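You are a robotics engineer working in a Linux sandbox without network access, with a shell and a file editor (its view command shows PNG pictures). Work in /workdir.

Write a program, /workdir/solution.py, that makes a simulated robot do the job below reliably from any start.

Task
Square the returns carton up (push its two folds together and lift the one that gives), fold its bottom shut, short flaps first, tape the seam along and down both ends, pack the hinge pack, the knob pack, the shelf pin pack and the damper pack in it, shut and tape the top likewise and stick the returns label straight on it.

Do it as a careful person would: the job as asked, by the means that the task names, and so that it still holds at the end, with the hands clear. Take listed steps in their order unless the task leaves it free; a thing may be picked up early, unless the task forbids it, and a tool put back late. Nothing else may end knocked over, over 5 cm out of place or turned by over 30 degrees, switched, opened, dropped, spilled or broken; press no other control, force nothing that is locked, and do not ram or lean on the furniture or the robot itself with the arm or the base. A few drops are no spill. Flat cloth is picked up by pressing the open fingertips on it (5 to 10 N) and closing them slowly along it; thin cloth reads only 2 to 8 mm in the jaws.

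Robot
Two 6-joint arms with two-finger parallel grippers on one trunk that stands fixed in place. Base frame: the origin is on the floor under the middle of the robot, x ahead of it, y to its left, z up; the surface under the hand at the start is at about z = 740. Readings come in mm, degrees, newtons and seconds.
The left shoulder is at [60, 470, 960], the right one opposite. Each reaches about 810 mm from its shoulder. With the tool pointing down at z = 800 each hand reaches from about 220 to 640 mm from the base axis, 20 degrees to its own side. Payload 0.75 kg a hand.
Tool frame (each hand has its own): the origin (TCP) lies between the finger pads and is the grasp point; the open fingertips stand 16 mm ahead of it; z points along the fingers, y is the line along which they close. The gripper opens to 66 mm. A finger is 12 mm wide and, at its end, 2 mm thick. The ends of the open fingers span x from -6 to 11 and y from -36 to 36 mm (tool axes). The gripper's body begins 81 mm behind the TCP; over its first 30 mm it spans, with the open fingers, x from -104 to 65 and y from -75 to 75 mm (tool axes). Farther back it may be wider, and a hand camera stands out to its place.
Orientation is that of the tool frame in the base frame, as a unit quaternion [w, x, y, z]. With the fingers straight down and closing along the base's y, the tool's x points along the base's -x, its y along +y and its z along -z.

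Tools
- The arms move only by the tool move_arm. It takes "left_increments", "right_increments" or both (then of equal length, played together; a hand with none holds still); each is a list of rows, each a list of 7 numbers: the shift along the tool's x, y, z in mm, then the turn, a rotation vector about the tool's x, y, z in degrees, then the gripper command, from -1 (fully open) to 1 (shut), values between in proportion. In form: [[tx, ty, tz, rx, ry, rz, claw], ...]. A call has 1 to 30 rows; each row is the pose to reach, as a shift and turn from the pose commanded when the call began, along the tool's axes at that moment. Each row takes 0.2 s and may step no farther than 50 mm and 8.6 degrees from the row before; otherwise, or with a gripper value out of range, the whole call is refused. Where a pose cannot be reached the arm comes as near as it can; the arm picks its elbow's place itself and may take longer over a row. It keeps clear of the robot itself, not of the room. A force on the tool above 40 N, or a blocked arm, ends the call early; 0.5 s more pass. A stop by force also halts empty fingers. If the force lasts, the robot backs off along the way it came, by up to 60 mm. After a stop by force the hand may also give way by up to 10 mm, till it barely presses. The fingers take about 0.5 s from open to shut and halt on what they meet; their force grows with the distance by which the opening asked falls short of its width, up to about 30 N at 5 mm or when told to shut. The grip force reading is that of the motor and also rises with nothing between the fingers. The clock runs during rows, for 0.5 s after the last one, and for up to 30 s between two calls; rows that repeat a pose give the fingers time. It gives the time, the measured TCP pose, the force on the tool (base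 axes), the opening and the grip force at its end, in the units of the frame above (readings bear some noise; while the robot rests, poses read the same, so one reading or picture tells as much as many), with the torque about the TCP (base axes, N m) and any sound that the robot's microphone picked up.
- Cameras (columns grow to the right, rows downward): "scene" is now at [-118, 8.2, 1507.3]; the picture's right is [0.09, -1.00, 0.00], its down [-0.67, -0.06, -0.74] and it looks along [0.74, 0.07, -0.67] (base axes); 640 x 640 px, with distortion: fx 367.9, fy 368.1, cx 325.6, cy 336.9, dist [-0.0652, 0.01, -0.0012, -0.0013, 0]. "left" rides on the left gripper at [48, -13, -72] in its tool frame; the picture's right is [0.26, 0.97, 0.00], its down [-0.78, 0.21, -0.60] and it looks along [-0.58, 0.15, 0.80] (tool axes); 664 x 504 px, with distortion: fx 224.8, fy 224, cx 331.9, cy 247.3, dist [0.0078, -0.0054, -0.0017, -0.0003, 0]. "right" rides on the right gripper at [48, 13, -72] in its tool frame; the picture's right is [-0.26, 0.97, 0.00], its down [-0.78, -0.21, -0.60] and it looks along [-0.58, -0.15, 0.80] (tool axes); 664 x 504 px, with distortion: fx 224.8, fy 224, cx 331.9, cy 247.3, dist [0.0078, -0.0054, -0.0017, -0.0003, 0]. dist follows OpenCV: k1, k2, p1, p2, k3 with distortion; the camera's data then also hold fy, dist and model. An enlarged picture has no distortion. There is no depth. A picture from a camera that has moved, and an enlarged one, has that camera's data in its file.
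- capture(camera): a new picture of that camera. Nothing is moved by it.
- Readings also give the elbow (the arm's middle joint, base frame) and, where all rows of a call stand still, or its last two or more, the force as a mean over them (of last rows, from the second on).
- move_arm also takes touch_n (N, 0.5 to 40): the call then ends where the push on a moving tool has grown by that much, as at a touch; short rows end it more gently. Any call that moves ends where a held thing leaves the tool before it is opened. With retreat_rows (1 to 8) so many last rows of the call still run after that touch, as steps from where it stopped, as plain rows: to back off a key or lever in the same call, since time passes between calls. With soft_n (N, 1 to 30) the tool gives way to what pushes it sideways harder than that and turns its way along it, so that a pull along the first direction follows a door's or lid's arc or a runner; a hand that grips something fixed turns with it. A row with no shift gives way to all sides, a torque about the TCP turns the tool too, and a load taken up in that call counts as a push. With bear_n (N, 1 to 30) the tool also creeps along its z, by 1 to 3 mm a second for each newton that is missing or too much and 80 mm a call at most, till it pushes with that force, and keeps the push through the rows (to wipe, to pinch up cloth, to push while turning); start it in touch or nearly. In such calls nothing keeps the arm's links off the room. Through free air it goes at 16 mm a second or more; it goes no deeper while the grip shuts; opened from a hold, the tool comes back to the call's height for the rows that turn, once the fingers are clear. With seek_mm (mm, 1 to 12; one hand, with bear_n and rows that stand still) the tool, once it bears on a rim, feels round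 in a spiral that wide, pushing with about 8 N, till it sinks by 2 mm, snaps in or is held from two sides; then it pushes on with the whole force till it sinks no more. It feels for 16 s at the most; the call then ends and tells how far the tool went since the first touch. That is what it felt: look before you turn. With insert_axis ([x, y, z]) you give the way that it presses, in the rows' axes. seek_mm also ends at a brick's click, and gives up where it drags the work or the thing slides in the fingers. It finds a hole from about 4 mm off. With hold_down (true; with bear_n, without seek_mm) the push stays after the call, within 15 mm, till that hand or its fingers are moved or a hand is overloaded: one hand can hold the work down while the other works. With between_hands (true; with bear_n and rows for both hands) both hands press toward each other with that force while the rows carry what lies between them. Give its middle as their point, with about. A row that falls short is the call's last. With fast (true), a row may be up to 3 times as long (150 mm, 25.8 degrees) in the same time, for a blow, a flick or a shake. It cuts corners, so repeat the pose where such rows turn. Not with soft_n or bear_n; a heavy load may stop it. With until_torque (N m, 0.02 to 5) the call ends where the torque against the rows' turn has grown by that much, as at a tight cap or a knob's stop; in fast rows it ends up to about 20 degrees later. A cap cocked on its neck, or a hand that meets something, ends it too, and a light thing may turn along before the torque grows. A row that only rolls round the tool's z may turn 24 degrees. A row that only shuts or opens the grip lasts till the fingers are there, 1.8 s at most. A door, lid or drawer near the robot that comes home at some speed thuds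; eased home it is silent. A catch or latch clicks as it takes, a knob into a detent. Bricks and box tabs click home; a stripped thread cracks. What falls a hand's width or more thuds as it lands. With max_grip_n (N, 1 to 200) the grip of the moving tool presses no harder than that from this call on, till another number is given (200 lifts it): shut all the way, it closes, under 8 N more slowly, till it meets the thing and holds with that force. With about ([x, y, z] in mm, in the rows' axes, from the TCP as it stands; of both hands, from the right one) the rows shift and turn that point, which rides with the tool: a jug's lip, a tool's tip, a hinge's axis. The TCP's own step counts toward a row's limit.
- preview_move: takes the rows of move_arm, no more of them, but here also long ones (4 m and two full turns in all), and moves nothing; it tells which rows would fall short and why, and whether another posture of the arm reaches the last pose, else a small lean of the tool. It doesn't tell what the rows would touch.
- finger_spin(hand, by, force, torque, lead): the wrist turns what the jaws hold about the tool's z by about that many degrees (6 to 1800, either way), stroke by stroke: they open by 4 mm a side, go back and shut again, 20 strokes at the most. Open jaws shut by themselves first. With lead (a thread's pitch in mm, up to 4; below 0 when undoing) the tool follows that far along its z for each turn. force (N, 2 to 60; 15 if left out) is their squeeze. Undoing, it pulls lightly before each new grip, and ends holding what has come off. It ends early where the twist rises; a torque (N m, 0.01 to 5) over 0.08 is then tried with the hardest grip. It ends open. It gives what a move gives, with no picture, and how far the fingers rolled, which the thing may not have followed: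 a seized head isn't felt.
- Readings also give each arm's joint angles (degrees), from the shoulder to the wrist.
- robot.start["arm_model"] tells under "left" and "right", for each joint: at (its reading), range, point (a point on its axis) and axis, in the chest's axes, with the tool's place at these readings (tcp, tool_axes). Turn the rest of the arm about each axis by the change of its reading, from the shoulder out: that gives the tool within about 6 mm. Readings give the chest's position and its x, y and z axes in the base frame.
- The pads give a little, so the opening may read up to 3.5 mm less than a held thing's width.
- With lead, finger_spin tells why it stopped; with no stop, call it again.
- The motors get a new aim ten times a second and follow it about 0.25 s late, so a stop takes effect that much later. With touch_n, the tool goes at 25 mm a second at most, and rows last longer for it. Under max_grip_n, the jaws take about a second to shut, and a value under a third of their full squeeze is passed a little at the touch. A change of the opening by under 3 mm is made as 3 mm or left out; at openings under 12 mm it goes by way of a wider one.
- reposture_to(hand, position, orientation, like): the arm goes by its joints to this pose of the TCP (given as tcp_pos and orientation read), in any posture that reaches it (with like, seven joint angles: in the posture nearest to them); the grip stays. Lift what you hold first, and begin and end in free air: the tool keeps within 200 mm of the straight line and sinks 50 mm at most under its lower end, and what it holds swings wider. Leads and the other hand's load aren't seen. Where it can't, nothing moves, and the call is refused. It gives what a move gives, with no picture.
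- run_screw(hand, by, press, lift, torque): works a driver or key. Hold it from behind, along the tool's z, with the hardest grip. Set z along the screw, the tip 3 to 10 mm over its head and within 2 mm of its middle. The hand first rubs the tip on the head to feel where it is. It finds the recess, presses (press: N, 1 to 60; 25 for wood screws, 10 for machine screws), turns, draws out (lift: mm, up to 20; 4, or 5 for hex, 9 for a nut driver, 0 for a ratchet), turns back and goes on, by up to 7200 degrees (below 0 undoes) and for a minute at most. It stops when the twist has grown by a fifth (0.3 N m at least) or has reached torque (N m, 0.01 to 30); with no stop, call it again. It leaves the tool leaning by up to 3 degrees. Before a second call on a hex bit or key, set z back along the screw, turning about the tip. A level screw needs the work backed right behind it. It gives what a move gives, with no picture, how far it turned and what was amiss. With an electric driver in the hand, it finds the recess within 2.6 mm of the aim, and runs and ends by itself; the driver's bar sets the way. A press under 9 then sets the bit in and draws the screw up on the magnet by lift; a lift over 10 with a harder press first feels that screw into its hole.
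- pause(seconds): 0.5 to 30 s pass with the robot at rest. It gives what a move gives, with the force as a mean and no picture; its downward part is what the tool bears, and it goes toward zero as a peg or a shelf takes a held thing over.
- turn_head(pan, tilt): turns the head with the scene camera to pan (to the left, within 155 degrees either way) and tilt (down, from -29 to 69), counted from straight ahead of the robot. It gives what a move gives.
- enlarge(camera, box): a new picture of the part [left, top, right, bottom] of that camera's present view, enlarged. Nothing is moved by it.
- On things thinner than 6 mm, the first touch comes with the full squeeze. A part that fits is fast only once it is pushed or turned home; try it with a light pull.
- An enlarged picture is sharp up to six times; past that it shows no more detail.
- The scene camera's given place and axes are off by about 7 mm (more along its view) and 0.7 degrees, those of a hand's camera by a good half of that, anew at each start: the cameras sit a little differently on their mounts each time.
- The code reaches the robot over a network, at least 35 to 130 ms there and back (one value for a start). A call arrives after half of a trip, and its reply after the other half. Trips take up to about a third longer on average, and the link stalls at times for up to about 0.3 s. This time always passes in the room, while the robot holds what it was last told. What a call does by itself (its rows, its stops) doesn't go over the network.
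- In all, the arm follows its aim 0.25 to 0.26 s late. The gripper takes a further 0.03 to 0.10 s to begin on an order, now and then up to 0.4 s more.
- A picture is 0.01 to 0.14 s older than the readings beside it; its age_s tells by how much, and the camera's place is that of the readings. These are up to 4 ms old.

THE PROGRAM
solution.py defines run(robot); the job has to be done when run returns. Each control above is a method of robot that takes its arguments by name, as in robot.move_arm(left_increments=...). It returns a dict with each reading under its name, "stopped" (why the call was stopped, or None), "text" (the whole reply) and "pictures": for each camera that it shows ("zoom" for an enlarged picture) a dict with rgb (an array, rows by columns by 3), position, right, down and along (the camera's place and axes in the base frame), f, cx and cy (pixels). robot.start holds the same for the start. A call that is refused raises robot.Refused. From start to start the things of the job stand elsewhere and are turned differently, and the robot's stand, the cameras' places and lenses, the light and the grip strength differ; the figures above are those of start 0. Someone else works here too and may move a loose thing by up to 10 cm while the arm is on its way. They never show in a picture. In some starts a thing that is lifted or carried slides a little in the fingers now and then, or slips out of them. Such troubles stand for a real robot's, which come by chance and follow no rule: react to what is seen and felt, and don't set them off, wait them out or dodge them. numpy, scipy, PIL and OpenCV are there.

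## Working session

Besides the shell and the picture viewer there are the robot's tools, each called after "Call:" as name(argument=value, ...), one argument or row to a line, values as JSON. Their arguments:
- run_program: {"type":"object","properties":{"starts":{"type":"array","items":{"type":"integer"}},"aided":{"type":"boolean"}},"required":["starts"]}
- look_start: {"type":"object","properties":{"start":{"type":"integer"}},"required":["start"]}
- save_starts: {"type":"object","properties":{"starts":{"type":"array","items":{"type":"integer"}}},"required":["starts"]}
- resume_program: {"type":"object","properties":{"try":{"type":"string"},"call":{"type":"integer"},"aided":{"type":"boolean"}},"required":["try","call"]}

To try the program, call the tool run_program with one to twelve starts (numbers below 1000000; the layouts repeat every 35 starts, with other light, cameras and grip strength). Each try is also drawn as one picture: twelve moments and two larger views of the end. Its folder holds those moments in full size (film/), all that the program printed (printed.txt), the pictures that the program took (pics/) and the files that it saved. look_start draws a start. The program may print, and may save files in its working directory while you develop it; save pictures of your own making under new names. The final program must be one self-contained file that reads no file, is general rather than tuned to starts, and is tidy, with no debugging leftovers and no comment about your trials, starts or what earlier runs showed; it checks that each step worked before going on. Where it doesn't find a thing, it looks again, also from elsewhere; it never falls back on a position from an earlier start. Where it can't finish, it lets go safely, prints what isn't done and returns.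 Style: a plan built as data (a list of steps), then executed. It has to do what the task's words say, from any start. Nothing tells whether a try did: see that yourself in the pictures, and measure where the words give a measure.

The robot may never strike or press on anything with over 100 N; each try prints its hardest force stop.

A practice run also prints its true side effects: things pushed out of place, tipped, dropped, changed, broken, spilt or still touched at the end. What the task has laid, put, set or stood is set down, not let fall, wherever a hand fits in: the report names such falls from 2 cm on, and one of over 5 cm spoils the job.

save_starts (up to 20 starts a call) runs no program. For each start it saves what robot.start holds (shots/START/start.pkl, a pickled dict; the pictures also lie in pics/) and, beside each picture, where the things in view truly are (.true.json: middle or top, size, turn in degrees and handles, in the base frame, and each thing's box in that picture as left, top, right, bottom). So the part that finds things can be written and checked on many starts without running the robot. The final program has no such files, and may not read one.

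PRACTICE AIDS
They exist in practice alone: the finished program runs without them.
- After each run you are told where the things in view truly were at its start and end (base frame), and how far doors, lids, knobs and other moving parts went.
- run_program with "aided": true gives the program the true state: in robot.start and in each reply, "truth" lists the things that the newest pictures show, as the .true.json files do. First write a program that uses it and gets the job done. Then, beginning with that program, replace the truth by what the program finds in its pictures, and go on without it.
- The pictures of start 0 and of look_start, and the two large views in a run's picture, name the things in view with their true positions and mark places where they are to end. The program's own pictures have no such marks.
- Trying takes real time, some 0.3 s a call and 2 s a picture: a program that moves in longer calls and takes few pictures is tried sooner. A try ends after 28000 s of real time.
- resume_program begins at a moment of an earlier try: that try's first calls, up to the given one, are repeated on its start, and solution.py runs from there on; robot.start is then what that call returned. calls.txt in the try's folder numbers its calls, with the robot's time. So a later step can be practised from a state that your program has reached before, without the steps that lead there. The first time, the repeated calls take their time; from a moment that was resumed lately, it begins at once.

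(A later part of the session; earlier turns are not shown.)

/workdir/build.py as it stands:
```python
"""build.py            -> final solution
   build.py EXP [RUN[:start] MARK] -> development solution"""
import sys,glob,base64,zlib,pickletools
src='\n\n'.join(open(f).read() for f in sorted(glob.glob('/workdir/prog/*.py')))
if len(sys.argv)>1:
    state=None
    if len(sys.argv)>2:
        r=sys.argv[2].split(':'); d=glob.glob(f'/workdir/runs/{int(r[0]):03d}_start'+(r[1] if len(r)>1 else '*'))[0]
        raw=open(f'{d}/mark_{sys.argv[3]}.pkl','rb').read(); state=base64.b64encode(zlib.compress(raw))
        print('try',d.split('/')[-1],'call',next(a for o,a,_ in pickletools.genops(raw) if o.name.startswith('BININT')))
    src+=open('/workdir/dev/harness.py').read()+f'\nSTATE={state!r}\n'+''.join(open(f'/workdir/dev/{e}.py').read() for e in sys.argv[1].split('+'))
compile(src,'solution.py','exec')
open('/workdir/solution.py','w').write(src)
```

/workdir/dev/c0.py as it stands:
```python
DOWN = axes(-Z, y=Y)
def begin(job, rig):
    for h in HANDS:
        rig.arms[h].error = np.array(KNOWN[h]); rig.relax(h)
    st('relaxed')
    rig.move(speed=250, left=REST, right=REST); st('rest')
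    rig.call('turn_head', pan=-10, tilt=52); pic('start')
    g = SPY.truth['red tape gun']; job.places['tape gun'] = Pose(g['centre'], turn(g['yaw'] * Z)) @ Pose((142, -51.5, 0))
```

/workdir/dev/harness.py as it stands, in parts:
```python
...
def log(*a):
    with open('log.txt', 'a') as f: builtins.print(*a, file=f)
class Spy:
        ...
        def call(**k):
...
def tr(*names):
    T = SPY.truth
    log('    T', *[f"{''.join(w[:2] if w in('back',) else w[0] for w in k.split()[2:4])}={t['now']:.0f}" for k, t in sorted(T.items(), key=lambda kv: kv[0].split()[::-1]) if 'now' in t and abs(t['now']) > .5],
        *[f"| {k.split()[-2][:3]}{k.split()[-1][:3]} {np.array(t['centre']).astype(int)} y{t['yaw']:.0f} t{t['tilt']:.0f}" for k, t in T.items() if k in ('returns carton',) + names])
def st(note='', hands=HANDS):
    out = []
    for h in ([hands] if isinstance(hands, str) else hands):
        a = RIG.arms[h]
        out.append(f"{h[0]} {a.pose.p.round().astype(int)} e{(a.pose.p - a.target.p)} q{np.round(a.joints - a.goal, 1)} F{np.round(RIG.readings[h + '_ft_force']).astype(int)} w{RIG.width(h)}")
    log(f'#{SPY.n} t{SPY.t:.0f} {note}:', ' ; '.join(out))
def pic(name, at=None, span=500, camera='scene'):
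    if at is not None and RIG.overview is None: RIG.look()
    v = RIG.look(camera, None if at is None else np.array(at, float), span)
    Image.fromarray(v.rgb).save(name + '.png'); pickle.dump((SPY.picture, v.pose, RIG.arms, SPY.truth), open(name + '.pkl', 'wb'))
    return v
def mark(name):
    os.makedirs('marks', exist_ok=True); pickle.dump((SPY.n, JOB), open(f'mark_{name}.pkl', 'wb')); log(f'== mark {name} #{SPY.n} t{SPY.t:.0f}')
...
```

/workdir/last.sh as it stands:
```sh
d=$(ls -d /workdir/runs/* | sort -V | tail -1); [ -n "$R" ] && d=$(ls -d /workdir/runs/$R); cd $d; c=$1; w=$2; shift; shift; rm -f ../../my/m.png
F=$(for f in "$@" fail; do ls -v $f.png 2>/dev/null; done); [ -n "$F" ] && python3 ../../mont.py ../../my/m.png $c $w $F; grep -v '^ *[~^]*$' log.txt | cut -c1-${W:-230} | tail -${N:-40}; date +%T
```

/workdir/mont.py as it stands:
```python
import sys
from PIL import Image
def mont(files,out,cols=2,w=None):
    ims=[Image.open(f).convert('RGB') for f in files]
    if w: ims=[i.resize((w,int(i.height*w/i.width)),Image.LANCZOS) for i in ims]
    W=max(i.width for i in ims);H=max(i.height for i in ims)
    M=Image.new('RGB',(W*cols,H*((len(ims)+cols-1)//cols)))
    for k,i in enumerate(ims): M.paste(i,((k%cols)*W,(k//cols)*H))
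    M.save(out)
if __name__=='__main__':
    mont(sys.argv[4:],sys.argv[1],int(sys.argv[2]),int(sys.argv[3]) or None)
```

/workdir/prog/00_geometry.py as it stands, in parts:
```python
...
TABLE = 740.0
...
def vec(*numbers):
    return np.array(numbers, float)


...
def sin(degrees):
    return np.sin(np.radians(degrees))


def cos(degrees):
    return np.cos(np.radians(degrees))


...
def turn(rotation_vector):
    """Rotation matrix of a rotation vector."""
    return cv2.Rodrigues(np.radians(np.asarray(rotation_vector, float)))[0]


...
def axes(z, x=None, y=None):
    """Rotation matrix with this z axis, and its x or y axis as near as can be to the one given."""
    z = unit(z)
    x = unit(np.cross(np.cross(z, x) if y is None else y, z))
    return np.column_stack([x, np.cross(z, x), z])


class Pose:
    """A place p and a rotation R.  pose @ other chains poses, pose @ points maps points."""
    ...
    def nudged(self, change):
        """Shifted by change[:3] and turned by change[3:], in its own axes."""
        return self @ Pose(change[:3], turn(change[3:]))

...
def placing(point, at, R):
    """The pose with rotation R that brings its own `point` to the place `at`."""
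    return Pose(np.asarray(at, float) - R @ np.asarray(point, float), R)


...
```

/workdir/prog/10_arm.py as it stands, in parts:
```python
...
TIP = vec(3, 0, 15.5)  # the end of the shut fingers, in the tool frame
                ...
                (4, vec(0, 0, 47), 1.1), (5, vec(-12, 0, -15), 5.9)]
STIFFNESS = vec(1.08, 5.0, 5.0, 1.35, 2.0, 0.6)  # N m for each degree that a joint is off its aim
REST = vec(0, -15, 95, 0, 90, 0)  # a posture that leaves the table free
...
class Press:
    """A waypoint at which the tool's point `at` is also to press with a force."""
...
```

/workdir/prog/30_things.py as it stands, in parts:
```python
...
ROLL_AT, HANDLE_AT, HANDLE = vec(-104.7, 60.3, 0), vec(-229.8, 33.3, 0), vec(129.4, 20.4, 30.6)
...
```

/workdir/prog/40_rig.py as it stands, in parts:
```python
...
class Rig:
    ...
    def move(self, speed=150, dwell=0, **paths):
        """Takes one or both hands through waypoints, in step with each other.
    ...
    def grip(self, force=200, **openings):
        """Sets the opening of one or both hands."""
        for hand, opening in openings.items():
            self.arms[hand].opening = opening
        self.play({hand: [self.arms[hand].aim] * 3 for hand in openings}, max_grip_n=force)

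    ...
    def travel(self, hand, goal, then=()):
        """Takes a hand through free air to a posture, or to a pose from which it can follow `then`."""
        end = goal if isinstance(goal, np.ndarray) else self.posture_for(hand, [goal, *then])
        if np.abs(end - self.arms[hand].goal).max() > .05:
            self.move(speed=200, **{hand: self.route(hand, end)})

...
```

```bash
cd /workdir && sed -i 's/^STIFFNESS = vec(1.08, 5.0, 5.0, 1.35, 2.0, 0.6)/STIFFNESS = vec(1.08, 4.7, 4.0, 1.35, 1.5, 0.5)/' prog/10_arm.py && cat > dev/g1.py <<'E'
def experiment(job, rig):
    begin(job, rig)
    gun = job.places['tape gun']; hold = Pose((-182, 33.3, -7), np.diag([-1., 1, -1]))
    p = gun @ hold
    rig.grip(right=44); rig.travel('right', p + 80 * Z, [p]); rig.move(speed=80, dwell=1, right=p); st('at gun', 'right')
    mark('atgun')
    pic('a0', gun @ ROLL_AT, 400); pic('h0', camera='right')
    rig.grip(right=0); st('gripped', 'right')
    rig.move(speed=60, dwell=3, right=p + 100 * Z); st('lifted', 'right'); pic('a1', gun @ ROLL_AT + 100 * Z, 400); tr('red tape gun'); pic('h1', camera='right')
    mark('lifted')
    up = Pose((470, -230, 800), axes((-cos(50), -sin(50), 0), x=-Z))
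    rig.move(right=p + 250 * Z); rig.move(right=up @ hold); st('upright', 'right'); pic('a2', up @ ROLL_AT, 450); tr('red tape gun'); pic('h2', camera='right')
    log(rig.right.pose @ hold.inverse @ vec(-142, 51.5, 0), SPY.truth['red tape gun'])
    mark('upright')
E
python3 build.py c0+g1
```

```text
(no output)
```

Call:
run_program(
  starts=[0],
  aided=true,
)

```text
start 0: the program ran to its end; ended at 28 s after 18 calls; force stops 0; side effects: returns gun is still touched; picture: runs/009_start0/film.png
truly, at the start (base frame, mm): returns carton middle [450.0, -65.0, 742.0], turned -90.0 degrees; hinge pack middle [348.0, 120.0, 759.0], turned -171.0 degrees; returns carton inside top [405.0, -65.0, 828.0], turned -90.0 degrees; knob pack middle [331.0, 227.0, 758.0], turned 142.0 degrees; shelf pin pack middle [495.0, 147.0, 755.0], turned -100.0 degrees; damper pack middle [528.0, 309.0, 756.0], turned 36.0 degrees; returns label middle [595.0, 180.0, 815.0], turned -90.0 degrees; returns carton front bottom flap middle [356.0, -65.0, 742.0], turned to 0.0 degrees (shut 90.0, open 0.0); returns carton left bottom flap middle [360.0, -30.0, 749.0], turned to 0.0 degrees (shut 90.0, open 0.0); returns carton back bottom flap middle [356.0, -235.0, 752.0], turned to 0.0 degrees (shut 90.0, open 0.0); label feeder middle [621.0, 180.0, 777.0], turned -90.0 degrees; returns carton left wall middle [450.0, -30.0, 749.0], turned to 2.0 degrees (shut 90.0, open 0.0); returns carton back wall middle [450.0, -235.0, 752.0], turned to 178.0 degrees (shut 90.0, open 0.0); returns carton left top flap middle [540.0, -30.0, 749.0], turned to 0.0 degrees (shut 90.0, open 0.0); returns carton front top flap middle [544.0, -65.0, 742.0], turned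 to 0.0 degrees (shut 90.0, open 0.0); returns carton back top flap middle [544.0, -235.0, 752.0], turned to 0.0 degrees (shut 90.0, open 0.0)
truly, at the end (base frame, mm): returns carton middle [450.0, -65.0, 742.0], turned -90.0 degrees; hinge pack middle [348.0, 120.0, 759.0], turned -171.0 degrees; returns carton inside top [405.0, -65.0, 828.0], turned -90.0 degrees; knob pack middle [331.0, 227.0, 758.0], turned 142.0 degrees; shelf pin pack middle [495.0, 147.0, 755.0], turned -100.0 degrees; damper pack middle [528.0, 309.0, 756.0], turned 36.0 degrees; returns label middle [595.0, 180.0, 815.0], turned -90.0 degrees; red tape gun middle [525.0, -243.0, 933.0], turned 52.0 degrees; returns carton back top flap middle [544.0, -235.0, 752.0], turned to 0.0 degrees (shut 90.0, open 0.0); returns carton back wall middle [450.0, -235.0, 752.0], turned to 178.0 degrees (shut 90.0, open 0.0); returns carton back bottom flap middle [356.0, -235.0, 752.0], turned to 0.0 degrees (shut 90.0, open 0.0); returns carton front top flap middle [544.0, -65.0, 742.0], turned to 0.0 degrees (shut 90.0, open 0.0); returns carton left top flap middle [540.0, -30.0, 749.0], turned to 0.0 degrees (shut 90.0, open 0.0); returns carton left wall middle [450.0, -30.0, 749.0], turned to 2.0 degrees (shut 90.0, open 0.0); returns carton front bottom flap middle [356.0, -65.0, 742.0], turned to 0.0 degrees (shut 90.0, open 0.0); returns carton left bottom flap middle [360.0, -30.0, 749.0], turned to 0.0 degrees (shut 90.0, open 0.0)
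truly, parts that move: returns carton front bottom flap turns from 90 (shut) to 0 (open) degrees: 0 at the start, 0 to 0 on the way, 0 at the end; returns carton left bottom flap turns from 90 (shut) to 0 (open) degrees: 0 at the start, 0 to 0 on the way, 0 at the end; returns carton back bottom flap turns from 90 (shut) to 0 (open) degrees: 0 at the start, 0 to 0 on the way, 0 at the end; returns carton left wall turns from 90 (shut) to 0 (open) degrees: 2 at the start, 2 to 2 on the way, 2 at the end; returns carton back wall turns from 90 (shut) to 0 (open) degrees: 178 at the start, 178 to 178 on the way, 178 at the end; returns carton left top flap turns from 90 (shut) to 0 (open) degrees: 0 at the start, 0 to 0 on the way, 0 at the end; returns carton front top flap turns from 90 (shut) to 0 (open) degrees: 0 at the start, 0 to 0 on the way, 0 at the end; returns carton back top flap turns from 90 (shut) to 0 (open) degrees: 0 at the start, 0 to 0 on the way, 0 at the end
```

```bash
cd /workdir && ./last.sh 3 400 a0 a1 a2 h0 h1 h2
```

```text
#2 t2 relaxed: l [465 301 993] e[-0.8  0.4  0. ] q[-0.   0.  -0.   0.1  0.3 -0. ] F[-4  2 -3] w66.0 ; r [ 337 -113 1016] e[0. 0. 0.] q[0. 0. 0. 0. 0. 0.] F[1 2 1] w66.0
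#3 t5 rest: l [ 371  474 1124] e[0.8 1.  1.6] q[-0.3  0.3 -0.6  0.2  0.5 -0.1] F[5 0 2] w66.0 ; r [ 369 -470 1120] e[1.1 0.5 1.7] q[ 0.1  0.3 -0.6 -0.   0.4  0.2] F[ 5 -1  2] w66.0
#8 t13 at gun: r [ 438 -550  762] e[0.3 0.5 0.4] q[ 0.   0.1 -0.3  0.2  0.5 -0.5] F[1 0 3] w43.9
== mark atgun #8 t13
#11 t15 gripped: r [ 438 -550  762] e[0.6 0.4 0.3] q[-0.   0.1 -0.3  0.3  0.4 -0.5] F[ 0 -1  4] w21.8
#12 t19 lifted: r [ 434 -551  857] e[-3.7 -0.1 -4.8] q[-0.2  0.6  0.3  0.1  0.2 -0.2] F[ 0  0 -8] w21.8
    T baw=178 | retcar [450 -65 742] y-90 t0 | tapgun [ 474 -527  840] y10 t31
== mark lifted #14 t19
#16 t27 upright: r [ 498 -247  976] e[-1.9 -0.5 -6.1] q[-0.1  0.2  0.4 -0.5 -0.5  0.8] F[ 1  0 -2] w21.8
    T baw=178 lw=2 rw=2 | retcar [450 -65 742] y-90 t0 | tapgun [ 525 -243  933] y52 t124
[ 506.6 -263.8  935.8] {'name': 'red tape gun', 'centre': [525.0, -243.0, 933.0], 'size': [307.0, 125.0, 58.0], 'yaw': 52.0, 'tilt': 124, 'foot_top_z': [788.0, 1077.0], 'handles': [[479.0, -273.0, 1010.0]]}
== mark upright #18 t27
00:47:05
```

View /workdir/my/m.png

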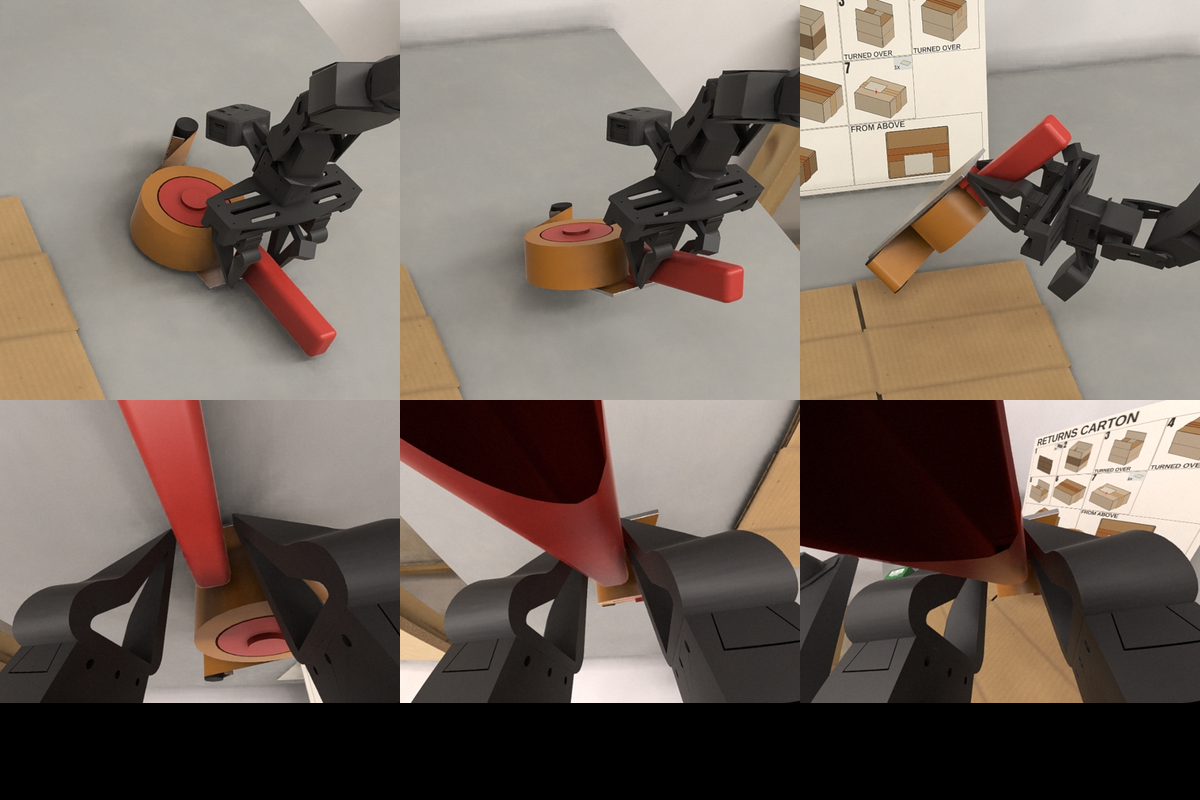

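```bash
cd /workdir && cat >> dev/c0.py <<'E'
def gun_hold(lean, x=-182):
    return placing((3, 0, 4), (x, 33.3, -8), np.diag([-1., 1, -1]) @ turn(-lean * Y))
def true_hold(rig, hold):
    g = SPY.truth['red tape gun']; hand = rig.right.pose
    def f(x):
        G = hand @ hold.nudged(x).inverse
        return np.r_[G @ vec(-142, 51.5, 0) - g['centre'], G @ HANDLE_AT - g['handles'][0], 2 * (np.degrees(np.arccos(G.R[2, 2])) - g['tilt']), x / vec(4, 2, 4, 3, 30, 5)]
    x = least_squares(f, np.zeros(6)).x; log('   hold change', x, 'res', f(x)[:7]); return hold.nudged(x)
E
cat > dev/g2.py <<'E'
def experiment(job, rig):
    begin(job, rig); log(SPY.truth['red tape gun'])
    gun = job.places['tape gun']; hold = gun_hold(28); log(hold.R, gun @ HANDLE_AT)
    p = gun @ hold
    rig.grip(right=44, left=0); rig.travel('right', p + 80 * Z, [p]); rig.move(speed=80, dwell=1, right=p); st('at gun', 'right')
    rig.grip(right=0); st('gripped', 'right'); true_hold(rig, hold)
    rig.right.load = (4, hold.inverse @ vec(-120, 50, 0))
    rig.move(speed=80, dwell=3, right=p + 200 * Z); st('lifted', 'right'); true_hold(rig, hold)
    rig.grip(force=15, right=0); rig.call('pause', seconds=2); st('weak', 'right'); true_hold(rig, hold); rig.grip(right=0)
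    pic('a1', gun @ ROLL_AT + 200 * Z, 400); hold = true_hold(rig, hold)
    n = vec(-cos(50), -sin(50), 0); u = np.cross(n, Z); log('travel', u)
    def at(s, h, th): return Pose(vec(520, -290, 753 + 12 + h) + s * u, axes(n, x=-(cos(th) * u + sin(th) * Z))) @ hold
    rig.move(right=at(0, 60, 70)); st('upright', 'right'); pic('a2', (480, -230, 850), 450); hold = true_hold(rig, hold)
    L = placing(TIP, (520, 10, 750), axes((.5, -.5, -1), x=-X)); rig.travel('left', L + 100 * Z); rig.move(left=Press(L, -12 * Z)); st('left', 'left')
    job.hold = hold; mark('upright')
    for k, (s, h, th) in enumerate([(0, 3, 70), (0, -3, 70), (40, -3, 70), (100, -3, 70), (100, 30, 70), (150, 30, 70), (170, -3, 70), (200, -3, 70)]):
        rig.move(speed=50, dwell=2, right=at(s, h, th)); st(f'{s} {h} {th}', 'right'); pic(f'b{k}', (470, -230, 780), 330); true_hold(rig, hold)
    mark('laid'); log(list(SPY.truth))
E
python3 build.py c0+g2
```

```text
(no output)
```

Call:
run_program(
  starts=[0],
  aided=true,
)

```text
start 0: the program ran to its end; ended at 44 s after 25 calls; force stops 0; side effects: returns carton left top is still touched; returns gun is still touched; picture: runs/010_start0/film.png
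truly, at the start (base frame, mm): returns carton middle [450.0, -65.0, 742.0], turned -90.0 degrees; hinge pack middle [348.0, 120.0, 759.0], turned -171.0 degrees; returns carton inside top [405.0, -65.0, 828.0], turned -90.0 degrees; knob pack middle [331.0, 227.0, 758.0], turned 142.0 degrees; shelf pin pack middle [495.0, 147.0, 755.0], turned -100.0 degrees; damper pack middle [528.0, 309.0, 756.0], turned 36.0 degrees; returns label middle [595.0, 180.0, 815.0], turned -90.0 degrees; returns carton front bottom flap middle [356.0, -65.0, 742.0], turned to 0.0 degrees (shut 90.0, open 0.0); returns carton left bottom flap middle [360.0, -30.0, 749.0], turned to 0.0 degrees (shut 90.0, open 0.0); returns carton back bottom flap middle [356.0, -235.0, 752.0], turned to 0.0 degrees (shut 90.0, open 0.0); label feeder middle [621.0, 180.0, 777.0], turned -90.0 degrees; returns carton left wall middle [450.0, -30.0, 749.0], turned to 2.0 degrees (shut 90.0, open 0.0); returns carton back wall middle [450.0, -235.0, 752.0], turned to 178.0 degrees (shut 90.0, open 0.0); returns carton left top flap middle [540.0, -30.0, 749.0], turned to 0.0 degrees (shut 90.0, open 0.0); returns carton front top flap middle [544.0, -65.0, 742.0], turned to 0.0 degrees (shut 90.0, open 0.0); returns carton back top flap middle [544.0, -235.0, 752.0], turned to 0.0 degrees (shut 90.0, open 0.0)
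truly, at the end (base frame, mm): returns carton middle [456.0, -71.0, 742.0], turned -91.0 degrees; hinge pack middle [348.0, 120.0, 759.0], turned -171.0 degrees; returns carton inside top [411.0, -71.0, 829.0], turned -91.0 degrees; knob pack middle [331.0, 227.0, 758.0], turned 142.0 degrees; shelf pin pack middle [495.0, 147.0, 755.0], turned -100.0 degrees; damper pack middle [528.0, 309.0, 756.0], turned 36.0 degrees; returns label middle [595.0, 180.0, 815.0], turned -90.0 degrees; returns carton left top flap middle [546.0, -37.0, 748.0], turned to 0.2 degrees (shut 90.0, open 0.0); red tape gun middle [492.0, -266.0, 916.0], turned -39.0 degrees; returns carton left wall middle [456.0, -36.0, 748.0], turned to 2.0 degrees (shut 90.0, open 0.0); returns carton front top flap middle [549.0, -73.0, 742.0], turned to -0.0 degrees (shut 90.0, open 0.0); returns carton left bottom flap middle [366.0, -35.0, 749.0], turned to 0.0 degrees (shut 90.0, open 0.0); returns carton front bottom flap middle [362.0, -70.0, 742.0], turned to 0.0 degrees (shut 90.0, open 0.0); label feeder middle [621.0, 180.0, 777.0], turned -90.0 degrees; returns carton back wall middle [453.0, -241.0, 752.0], turned to 178.0 degrees (shut 90.0, open 0.0); returns carton back top flap middle [547.0, -242.0, 751.0], turned to 0.4 degrees (shut 90.0, open 0.0)
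truly, parts that move: returns carton front bottom flap turns from 90 (shut) to 0 (open) degrees: 0 at the start, 0 to 0 on the way, 0 at the end; returns carton left bottom flap turns from 90 (shut) to 0 (open) degrees: 0 at the start, 0 to 0 on the way, 0 at the end; returns carton back bottom flap turns from 90 (shut) to 0 (open) degrees: 0 at the start, 0 to 0 on the way, 0 at the end; returns carton left wall turns from 90 (shut) to 0 (open) degrees: 2 at the start, 2 to 2 on the way, 2 at the end; returns carton back wall turns from 90 (shut) to 0 (open) degrees: 178 at the start, 178 to 178 on the way, 178 at the end; returns carton left top flap turns from 90 (shut) to 0 (open) degrees: 0 at the start, 0 to 0.2 on the way, 0.2 at the end; returns carton front top flap turns from 90 (shut) to 0 (open) degrees: 0 at the start, 0 to 0 on the way, -0 at the end; returns carton back top flap turns from 90 (shut) to 0 (open) degrees: 0 at the start, 0 to 0.4 on the way, 0.4 at the end
```

```bash
cd /workdir && ./last.sh 4 330 a1 a2 'b[1-7]'
```

```text
#2 t2 relaxed: l [465 301 993] e[-0.8  0.4  0.1] q[-0.   0.  -0.1  0.1  0.3 -0. ] F[-3  2 -3] w66.0 ; r [ 337 -113 1016] e[0. 0. 0.] q[0. 0. 0. 0. 0. 0.] F[1 2 1] w66.0
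#3 t5 rest: l [ 372  474 1124] e[1.  0.6 1.6] q[-0.2  0.3 -0.6  0.2  0.4 -0. ] F[5 0 2] w66.0 ; r [ 369 -470 1120] e[1.1 0.5 1.7] q[ 0.1  0.3 -0.6 -0.   0.4  0.2] F[ 5 -1  2] w66.0
{'name': 'red tape gun', 'centre': [474.0, -526.0, 769.0], 'size': [307.0, 125.0, 58.0], 'yaw': 10.0, 'tilt': 0, 'foot_top_z': [740.0, 798.0], 'handles': [[385.0, -559.0, 769.0]]}
[[-0.9  0.   0.5]
 [ 0.   1.   0. ]
 [-0.5  0.  -0.9]] [ 390.7 -559.2  769. ]
#8 t14 at gun: r [ 438 -551  766] e[-1.  -0.5  0.2] q[-0.1 -0.1  0.3  1.5 -0.1 -1.3] F[0 0 3] w43.9
#9 t15 gripped: r [ 437 -551  765] e[-1.4 -0.2 -0.4] q[-0.  -0.1  0.2  0.2 -0.1 -0.3] F[0 0 2] w21.8
   hold change [-0.4  1.1  0.7 -0.3  0.2 -0.7] res [-2.6 -0.8 -0.   2.6  1.1 -0.   0. ]
#10 t19 lifted: r [ 438 -551  965] e[-0.4 -0.6 -0.9] q[-0.1 -0.1  0.3  0.  -0.4 -0.3] F[ 1  0 -8] w21.8
   hold change [  2.6   1.7   0.3   0.1 -10.1  -1.3] res [-2.3 -0.6  0.4  2.1  1.  -0.5  0. ]
#12 t23 weak: r [ 438 -552  966] e[-0.5 -1.1  0. ] q[-0.2 -0.   0.   0.   0.  -0.2] F[ 1  0 -8] w21.8
   hold change [  2.7   2.2   0.3   0.1 -10.   -1.3] res [-2.3 -0.5  0.4  2.1  1.1 -0.5  0. ]
   hold change [  2.5   2.1   0.    0.1 -10.   -1.3] res [-2.3 -0.6  0.4  2.1  1.1 -0.5  0. ]
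travel [-0.8  0.6  0. ]
#15 t30 upright: r [ 501 -269 1009] e[ 0.5 -0.8 -0.4] q[-0.2  0.1 -0.1 -0.1  0.2  0.4] F[-5 -1 -4] w21.8
   hold change [-0.7 -3.3 -0.2 -1.   0.6  0.5] res [-1.3  1.   2.   0.7 -0.6 -2.3  0. ]
#18 t36 left: l [515  19 764] e[-1.1  2.1  0.1] q[-0.2 -0.3  0.4  1.   0.4 -1. ] F[-9 10 22] w0.0
== mark upright #18 t36
#19 t39 0 3 70: r [ 497 -264  950] e[-0.4  2.6 -0.7] q[ 0.4  0.2  0.   2.2 -0.  -1.5] F[ 0  1 -1] w21.8
   hold change [ 0.1  0.1  0.4  0.5 -0.4 -0.5] res [-1.   0.9  2.1  1.  -0.9 -2.1 -0. ]
#21 t41 0 -3 70: r [ 498 -263  949] e[0.5 3.7 4.2] q[ 0.4 -0.2 -0.2  1.7  0.3 -1.8] F[0 1 2] w21.8
   hold change [-0.1  0.   1.   0.3 -0.1 -0.6] res [-0.9  0.8  1.9  0.9 -0.8 -2.  -0. ]
#23 t44 40 -3 70: r [ 469 -241  949] e[ 2.5 -0.7  4.3] q[-0.2 -0.3 -0.5 -2.  -0.2  2. ] F[ 6  2 -4] w21.8
   hold change [-0.3 -0.   0.6  1.  -0.2 -0.8] res [-0.8  0.9  1.9  0.9 -0.9 -1.9 -0.1]
Traceback (most recent call last):
  File "solution.py", line 840, in run
    try: experiment(JOB, RIG)
  File "solution.py", line 879, in experiment
    rig.move(speed=50, dwell=2, right=at(s, h, th)); st(f'{s} {h} {th}', 'right'); pic(f'b{k}', (470, -230, 780), 330); true_hold(rig, hold)
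  File "solution.py", line 624, in move
    legs = {hand: self.leg(self.arms[hand], states[hand][-1], path[min(k, len(path) - 1)])
  File "solution.py", line 645, in leg
    way = arm.track(state[:6], [waypoint.pose if isinstance(waypoint, Press) else waypoint])
  File "solution.py", line 252, in track
    raise Unreachable(f"the {self.name} wrist would have to flip on the way")
sol.Unreachable: the right wrist would have to flip on the way
    T baw=178 lw=2 | retcar [456 -71 742] y-91 t0
00:49:41
```

View /workdir/my/m.png

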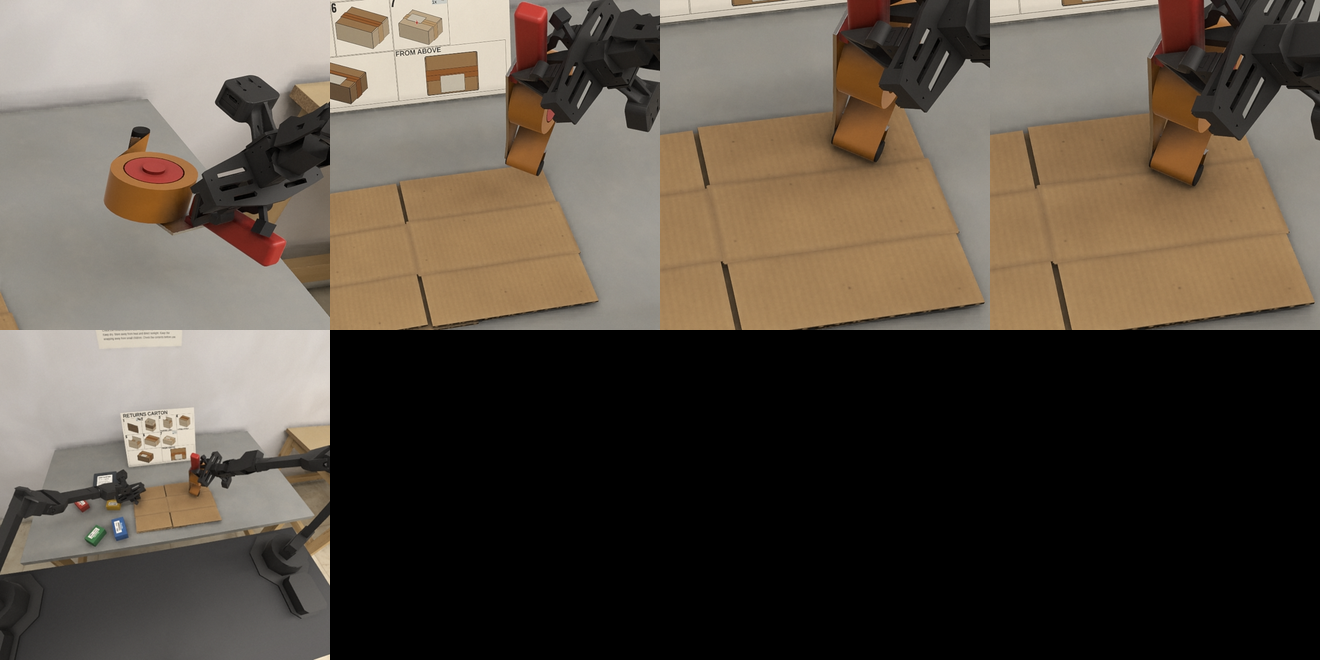

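```bash
cd /workdir && cat > dev/g3.py <<'E'
def experiment(job, rig):
    hold = job.hold; pic('s')
    n = -X; u = np.cross(n, Z)
    def at(s, h, th): return Pose(vec(450, -320, 753 + 12 + h) + s * u, axes(n, x=-(cos(th) * u + sin(th) * Z))) @ hold
    rig.travel('right', at(0, 60, 70), [at(0, 0, 70), at(200, 0, 70)]); log(rig.right.goal)
    for k, (s, h, th) in enumerate([(0, 3, 70), (0, -6, 70), (40, -6, 70), (100, -6, 70), (100, 30, 70), (130, 30, 70), (150, -10, 70), (200, -10, 70), (200, 60, 70)]):
        rig.move(speed=50, dwell=2, right=at(s, h, th)); st(f'{s} {h} {th}', 'right'); pic(f'b{k}', (450, -220, 780), 330); true_hold(rig, hold)
        mark(f'k{k}')
    log(list(SPY.truth))
E
python3 build.py c0+g3 10 upright
```

```text
try 010_start0 call 18
```

Call:
resume_program(
  try="010_start0",
  call=18,
  aided=true,
)

```text
start 0: the program ran to its end; ended at 75 s after 22 calls; force stops 0; side effects: returns carton left top is still touched; returns gun is still touched; picture: runs/011_start0/film.png
truly, at the start (base frame, mm): returns carton middle [450.0, -65.0, 742.0], turned -90.0 degrees; hinge pack middle [348.0, 120.0, 759.0], turned -171.0 degrees; returns carton inside top [405.0, -65.0, 828.0], turned -90.0 degrees; knob pack middle [331.0, 227.0, 758.0], turned 142.0 degrees; shelf pin pack middle [495.0, 147.0, 755.0], turned -100.0 degrees; damper pack middle [528.0, 309.0, 756.0], turned 36.0 degrees; returns label middle [595.0, 180.0, 815.0], turned -90.0 degrees; returns carton front bottom flap middle [356.0, -65.0, 742.0], turned to 0.0 degrees (shut 90.0, open 0.0); returns carton left bottom flap middle [360.0, -30.0, 749.0], turned to 0.0 degrees (shut 90.0, open 0.0); returns carton back bottom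 flap middle [356.0, -235.0, 752.0], turned to 0.0 degrees (shut 90.0, open 0.0); label feeder middle [621.0, 180.0, 777.0], turned -90.0 degrees; returns carton left wall middle [450.0, -30.0, 749.0], turned to 2.0 degrees (shut 90.0, open 0.0); returns carton back wall middle [450.0, -235.0, 752.0], turned to 178.0 degrees (shut 90.0, open 0.0); returns carton left top flap middle [540.0, -30.0, 749.0], turned to 0.0 degrees (shut 90.0, open 0.0); returns carton front top flap middle [544.0, -65.0, 742.0], turned to 0.0 degrees (shut 90.0, open 0.0); returns carton back top flap middle [544.0, -235.0, 752.0], turned to 0.0 degrees (shut 90.0, open 0.0)
truly, at the end (base frame, mm): returns carton middle [456.0, -72.0, 742.0], turned -91.0 degrees; hinge pack middle [348.0, 120.0, 759.0], turned -171.0 degrees; returns carton inside top [412.0, -71.0, 829.0], turned -91.0 degrees; knob pack middle [331.0, 227.0, 758.0], turned 142.0 degrees; shelf pin pack middle [495.0, 147.0, 755.0], turned -100.0 degrees; damper pack middle [528.0, 309.0, 756.0], turned 36.0 degrees; returns label middle [595.0, 180.0, 815.0], turned -90.0 degrees; returns carton left top flap middle [547.0, -38.0, 748.0], turned to 0.2 degrees (shut 90.0, open 0.0); red tape gun middle [448.0, -117.0, 972.0], turned -94.0 degrees; returns carton left wall middle [457.0, -37.0, 748.0], turned to 2.0 degrees (shut 90.0, open 0.0); returns carton front top flap middle [550.0, -73.0, 742.0], turned to -0.0 degrees (shut 90.0, open 0.0); returns carton left bottom flap middle [367.0, -35.0, 749.0], turned to 0.0 degrees (shut 90.0, open 0.0); returns carton front bottom flap middle [362.0, -70.0, 742.0], turned to 0.0 degrees (shut 90.0, open 0.0); label feeder middle [621.0, 180.0, 777.0], turned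 -90.0 degrees; returns carton back top flap middle [547.0, -243.0, 752.0], turned to 0.0 degrees (shut 90.0, open 0.0); returns carton back wall middle [453.0, -242.0, 752.0], turned to 178.0 degrees (shut 90.0, open 0.0)
truly, parts that move: returns carton front bottom flap turns from 90 (shut) to 0 (open) degrees: 0 at the start, 0 to 0 on the way, 0 at the end; returns carton left bottom flap turns from 90 (shut) to 0 (open) degrees: 0 at the start, 0 to 0 on the way, 0 at the end; returns carton back bottom flap turns from 90 (shut) to 0 (open) degrees: 0 at the start, 0 to 0 on the way, 0 at the end; returns carton left wall turns from 90 (shut) to 0 (open) degrees: 2 at the start, 2 to 2 on the way, 2 at the end; returns carton back wall turns from 90 (shut) to 0 (open) degrees: 178 at the start, 178 to 178 on the way, 178 at the end; returns carton left top flap turns from 90 (shut) to 0 (open) degrees: 0 at the start, 0 to 0.2 on the way, 0.2 at the end; returns carton front top flap turns from 90 (shut) to 0 (open) degrees: 0 at the start, 0 to 0 on the way, -0 at the end; returns carton back top flap turns from 90 (shut) to 0 (open) degrees: 0 at the start, 0 to 0 on the way, 0 at the end
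```

```bash
cd /workdir && ./last.sh 4 330 'b[1-8]' | grep -v '== mark'
```

```text
[  43.7   -0.4  117.8  -64.4   49.8 -105. ]
#23 t53 0 3 70: r [ 454 -287  951] e[ 0.3  0.6 -0. ] q[-0.  -0.   0.  -0.1 -0.3  0.7] F[ 0  0 -2] w21.8
   hold change [-0.7  1.7  0.9  0.   0.1  0.1] res [-0.   1.1  2.2  0.  -1.5 -2.1  0. ]
#25 t55 0 -6 70: r [ 456 -285  949] e[2.3 2.4 6.8] q[ 0.1 -0.5 -0.3 -0.9  0.1 -0.6] F[-1  0  6] w21.8
   hold change [-1.4  1.2  0.6  0.8  0.4 -0.9] res [ 0.   1.1  2.  -0.1 -1.4 -2.  -0.1]
#27 t58 40 -6 70: r [ 456 -249  948] e[ 2.6 -1.7  6.3] q[-0.2 -0.5 -0.2 -0.6  0.4 -1.7] F[-3 -5  3] w21.8
   hold change [-0.7  1.4  0.8 -0.3  0.4  0.1] res [-0.1  1.4  2.5  0.1 -1.7 -2.4  0. ]
#29 t61 100 -6 70: r [ 456 -190  949] e[ 2.8 -2.3  6.6] q[-0.3 -0.5 -0.1 -0.7  0.5 -1.3] F[-2 -6  2] w21.8
   hold change [-0.9  1.5  0.1  1.1  0.3 -1.3] res [ 0.1  1.2  2.2 -0.1 -1.6 -2.1 -0.1]
#31 t63 100 30 70: r [ 453 -187  977] e[-1.   0.4 -1.4] q[0.1 0.1 0.  0.2 0.1 0.8] F[ 1  1 -8] w21.8
   hold change [-1.   1.4  0.1  0.5  0.2 -0.2] res [ 0.   1.5  2.8 -0.1 -1.8 -2.7 -0. ]
#33 t66 130 30 70: r [ 453 -159  975] e[-0.4 -1.1 -2.6] q[-0.1  0.   0.4  0.  -0.2  1. ] F[-3 -6 -4] w21.8
   hold change [-0.9  1.4  0.6  0.3  0.2 -0.6] res [ 0.   1.3  2.6 -0.1 -1.7 -2.5 -0. ]
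#35 t69 150 -10 70: r [ 456 -136  949] e[ 2.8  1.5 10.7] q[ 0.  -0.7 -0.3 -1.2  0.2 -1. ] F[-1 -4  6] w21.8
   hold change [-1.1  1.6  0.7  0.3  1.5 -0.3] res [ 0.   1.4  2.6 -0.  -1.8 -2.5 -0. ]
#37 t71 200 -10 70: r [458 -89 949] e[ 4.2 -1.6 10.6] q[-0.3 -0.7 -0.2 -1.   0.3 -1.4] F[-3 -7  4] w21.8
   hold change [-0.7  1.4  0.1  1.1  1.5 -0.3] res [ 0.1  1.4  2.4 -0.1 -1.7 -2.4 -0.1]
#39 t74 200 60 70: r [ 452  -86 1006] e[-1.4  1.8 -1.9] q[ 0.2  0.3 -0.2  0.1  0.2  1. ] F[ 1  2 -9] w21.8
   hold change [-1.2  1.5 -0.2  0.6  1.4 -0.3] res [ 0.1  1.1  2.2 -0.2 -1.5 -2.1 -0.1]
['returns carton', 'hinge pack', 'returns carton inside', 'knob pack', 'shelf pin pack', 'damper pack', 'returns label', 'returns carton left top flap', 'red tape gun', 'returns carton left wall', 'returns carton front top flap', 
00:54:13
```

View /workdir/my/m.png

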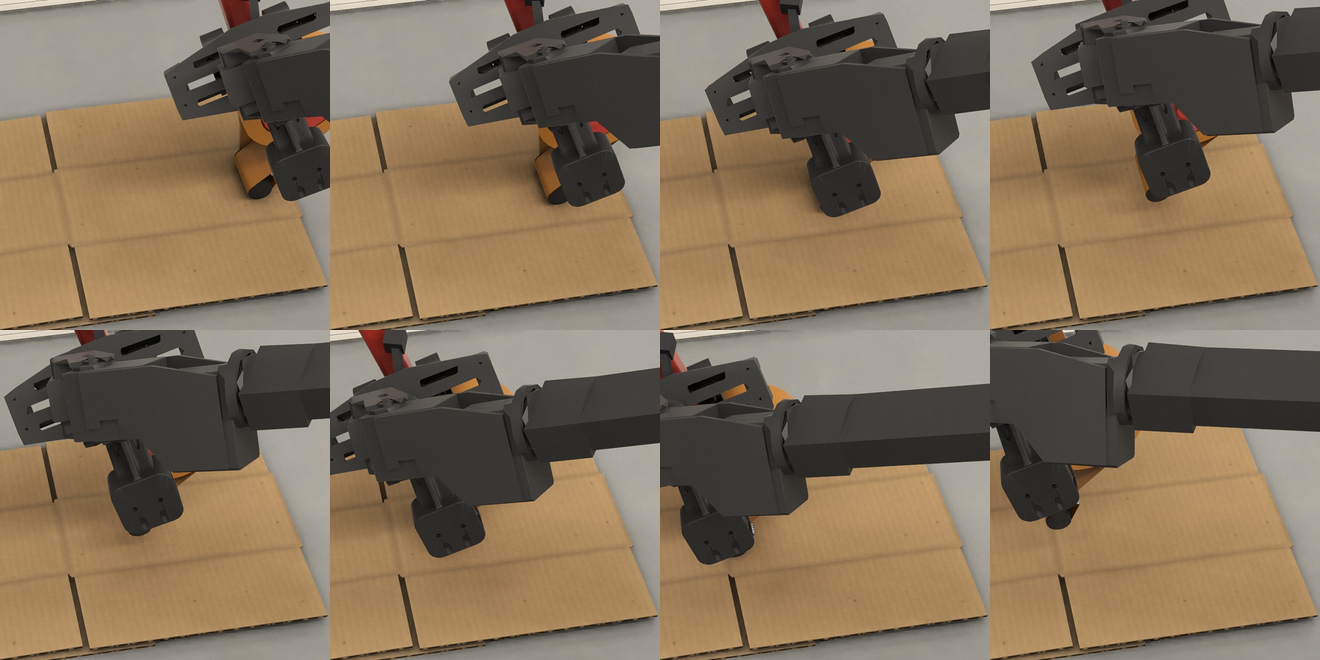

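```bash
cd /workdir && cat > dev/s1.py <<'E'
def experiment(job, rig):
    begin(job, rig)
    c = SPY.truth['returns carton']; e = turn(c['yaw'] * Z) @ X; f = np.cross(Z, e)
    o = vec(*c['centre'][:2], TABLE) - 120 * e
    w = 40
    RL = axes(e * sin(15) - Z * cos(15), x=-e); RR = axes(-e - Z, x=-f); low = TIP + Y * w / 2 * -np.sign(RR[2, 1])
    stop = placing(TIP, o - 9 * e + 2 * Z, RL)
    def fork(a): return placing(low, o + e * (243 + 170 * cos(a) - (.707 * w - 5) * min(1, cos(a) / sin(a))) + Z * max(170 * sin(a) + 10 - .707 * w, 1.5), RR)
    def push(a): return min(20, 700 * (240 + 170 * cos(a)) / (240 * 170 * sin(a)))
    rig.grip(right=w, left=50)
    rig.travel('left', stop - 12 * e + 60 * Z); rig.travel('right', fork(2) + 40 * e + 60 * Z)
    rig.move(speed=80, left=stop - 12 * e, right=fork(2) + 40 * e); st('down')
    rig.move(speed=60, left=Press(stop, -3 * Z), right=fork(2) + 5 * e); st('in'); tr(); mid = o + 200 * e + 50 * Z; pic('b0', mid, 600)
    mark('in')
    for k, A in enumerate(([5, 8], [12, 16, 20], [25, 30, 35], [42, 50, 60], [70, 80, 90], [97, 104])):
        rig.move(speed=70, left=[Press(stop, .8 * push(a) * e - 3 * Z) for a in A], right=[Press(fork(a), -push(a) * e, low) for a in A]); st(A[-1]); tr(); pic(f'b{k+1}', mid, 600)
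    mark('over')
    rig.move(speed=70, left=stop - 10 * e + 5 * Z, right=fork(90) + 30 * e + 20 * Z); tr(); rig.call('pause', seconds=10); tr(); pic('b8', mid, 600)
    mark('square')
E
python3 build.py c0+s1
```

```text
(no output)
```

Call:
run_program(
  starts=[0],
  aided=true,
)

```text
start 0: the program ran to its end; ended at 19 s after 12 calls; force stops 1, the hardest at 50 N; side effects: returns gun is still touched; picture: runs/012_start0/film.png
truly, at the start (base frame, mm): returns carton middle [450.0, -65.0, 742.0], turned -90.0 degrees; hinge pack middle [348.0, 120.0, 759.0], turned -171.0 degrees; returns carton inside top [405.0, -65.0, 828.0], turned -90.0 degrees; knob pack middle [331.0, 227.0, 758.0], turned 142.0 degrees; shelf pin pack middle [495.0, 147.0, 755.0], turned -100.0 degrees; damper pack middle [528.0, 309.0, 756.0], turned 36.0 degrees; returns label middle [595.0, 180.0, 815.0], turned -90.0 degrees; returns carton front bottom flap middle [356.0, -65.0, 742.0], turned to 0.0 degrees (shut 90.0, open 0.0); returns carton left bottom flap middle [360.0, -30.0, 749.0], turned to 0.0 degrees (shut 90.0, open 0.0); returns carton back bottom flap middle [356.0, -235.0, 752.0], turned to 0.0 degrees (shut 90.0, open 0.0); label feeder middle [621.0, 180.0, 777.0], turned -90.0 degrees; returns carton left wall middle [450.0, -30.0, 749.0], turned to 2.0 degrees (shut 90.0, open 0.0); returns carton back wall middle [450.0, -235.0, 752.0], turned to 178.0 degrees (shut 90.0, open 0.0); returns carton left top flap middle [540.0, -30.0, 749.0], turned to 0.0 degrees (shut 90.0, open 0.0); returns carton front top flap middle [544.0, -65.0, 742.0], turned to 0.0 degrees (shut 90.0, open 0.0); returns carton back top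 flap middle [544.0, -235.0, 752.0], turned to 0.0 degrees (shut 90.0, open 0.0)
truly, at the end (base frame, mm): returns carton middle [450.0, -65.0, 742.0], turned -90.0 degrees; hinge pack middle [348.0, 120.0, 759.0], turned -171.0 degrees; returns carton inside top [405.0, -65.0, 828.0], turned -90.0 degrees; knob pack middle [331.0, 227.0, 758.0], turned 142.0 degrees; shelf pin pack middle [495.0, 147.0, 755.0], turned -100.0 degrees; damper pack middle [528.0, 309.0, 756.0], turned 36.0 degrees; returns label middle [595.0, 180.0, 815.0], turned -90.0 degrees; returns carton left wall middle [450.0, -30.0, 749.0], turned to 2.0 degrees (shut 90.0, open 0.0); returns carton right wall middle [450.0, -270.0, 745.0], turned to 2.0 degrees (shut 90.0, open 0.0); returns carton right top flap middle [540.0, -270.0, 745.0], turned to -0.0 degrees (shut 90.0, open 0.0); returns carton left bottom flap middle [360.0, -30.0, 749.0], turned to 0.0 degrees (shut 90.0, open 0.0); returns carton left top flap middle [540.0, -30.0, 749.0], turned to 0.0 degrees (shut 90.0, open 0.0); returns carton back wall middle [450.0, -235.0, 752.0], turned to 178.0 degrees (shut 90.0, open 0.0); returns carton right bottom flap middle [360.0, -270.0, 745.0], turned to -0.0 degrees (shut 90.0, open 0.0); red tape gun middle [482.0, -527.0, 772.0], turned 9.0 degrees; returns carton back top flap middle [544.0, -235.0, 752.0], turned to 0.0 degrees (shut 90.0, open 0.0)
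truly, parts that move: returns carton front bottom flap turns from 90 (shut) to 0 (open) degrees: 0 at the start, 0 to 0 on the way, 0 at the end; returns carton left bottom flap turns from 90 (shut) to 0 (open) degrees: 0 at the start, 0 to 0 on the way, 0 at the end; returns carton back bottom flap turns from 90 (shut) to 0 (open) degrees: 0 at the start, 0 to 0 on the way, 0 at the end; returns carton left wall turns from 90 (shut) to 0 (open) degrees: 2 at the start, 2 to 2 on the way, 2 at the end; returns carton back wall turns from 90 (shut) to 0 (open) degrees: 178 at the start, 178 to 178 on the way, 178 at the end; returns carton left top flap turns from 90 (shut) to 0 (open) degrees: 0 at the start, 0 to 0 on the way, 0 at the end; returns carton front top flap turns from 90 (shut) to 0 (open) degrees: 0 at the start, 0 to 0 on the way, 0 at the end; returns carton back top flap turns from 90 (shut) to 0 (open) degrees: 0 at the start, 0 to 0 on the way, 0 at the end
```

```bash
cd /workdir && ./last.sh 4 330 'b[0-8]' | tail -n +3
```

```text
#9 move_arm: stopped in row 6 (right hand): the force on the tool passed its limit at 50 N (the readings are from after the stop); the commanded pose is now the measured one
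Traceback (most recent call last):
  File "solution.py", line 840, in run
    try: experiment(JOB, RIG)
  File "solution.py", line 874, in experiment
    rig.move(speed=80, left=stop - 12 * e, right=fork(2) + 40 * e); st('down')
  File "solution.py", line 637, in move
    self.play({hand: aims + aims[-1:] * dwell * (k == calls - 1) for hand, aims in rows.items()})
  File "solution.py", line 614, in play
    raise Trouble(f"a move ended early ({reason})")
sol.Trouble: a move ended early (stopped in row 6 (right hand): the force on the tool passed its limit at 50 N (the readings are from after the stop); the commanded pose is now the measured one)
    T baw=178 lw=2 | retcar [450 -65 742] y-90 t0
00:56:21
```

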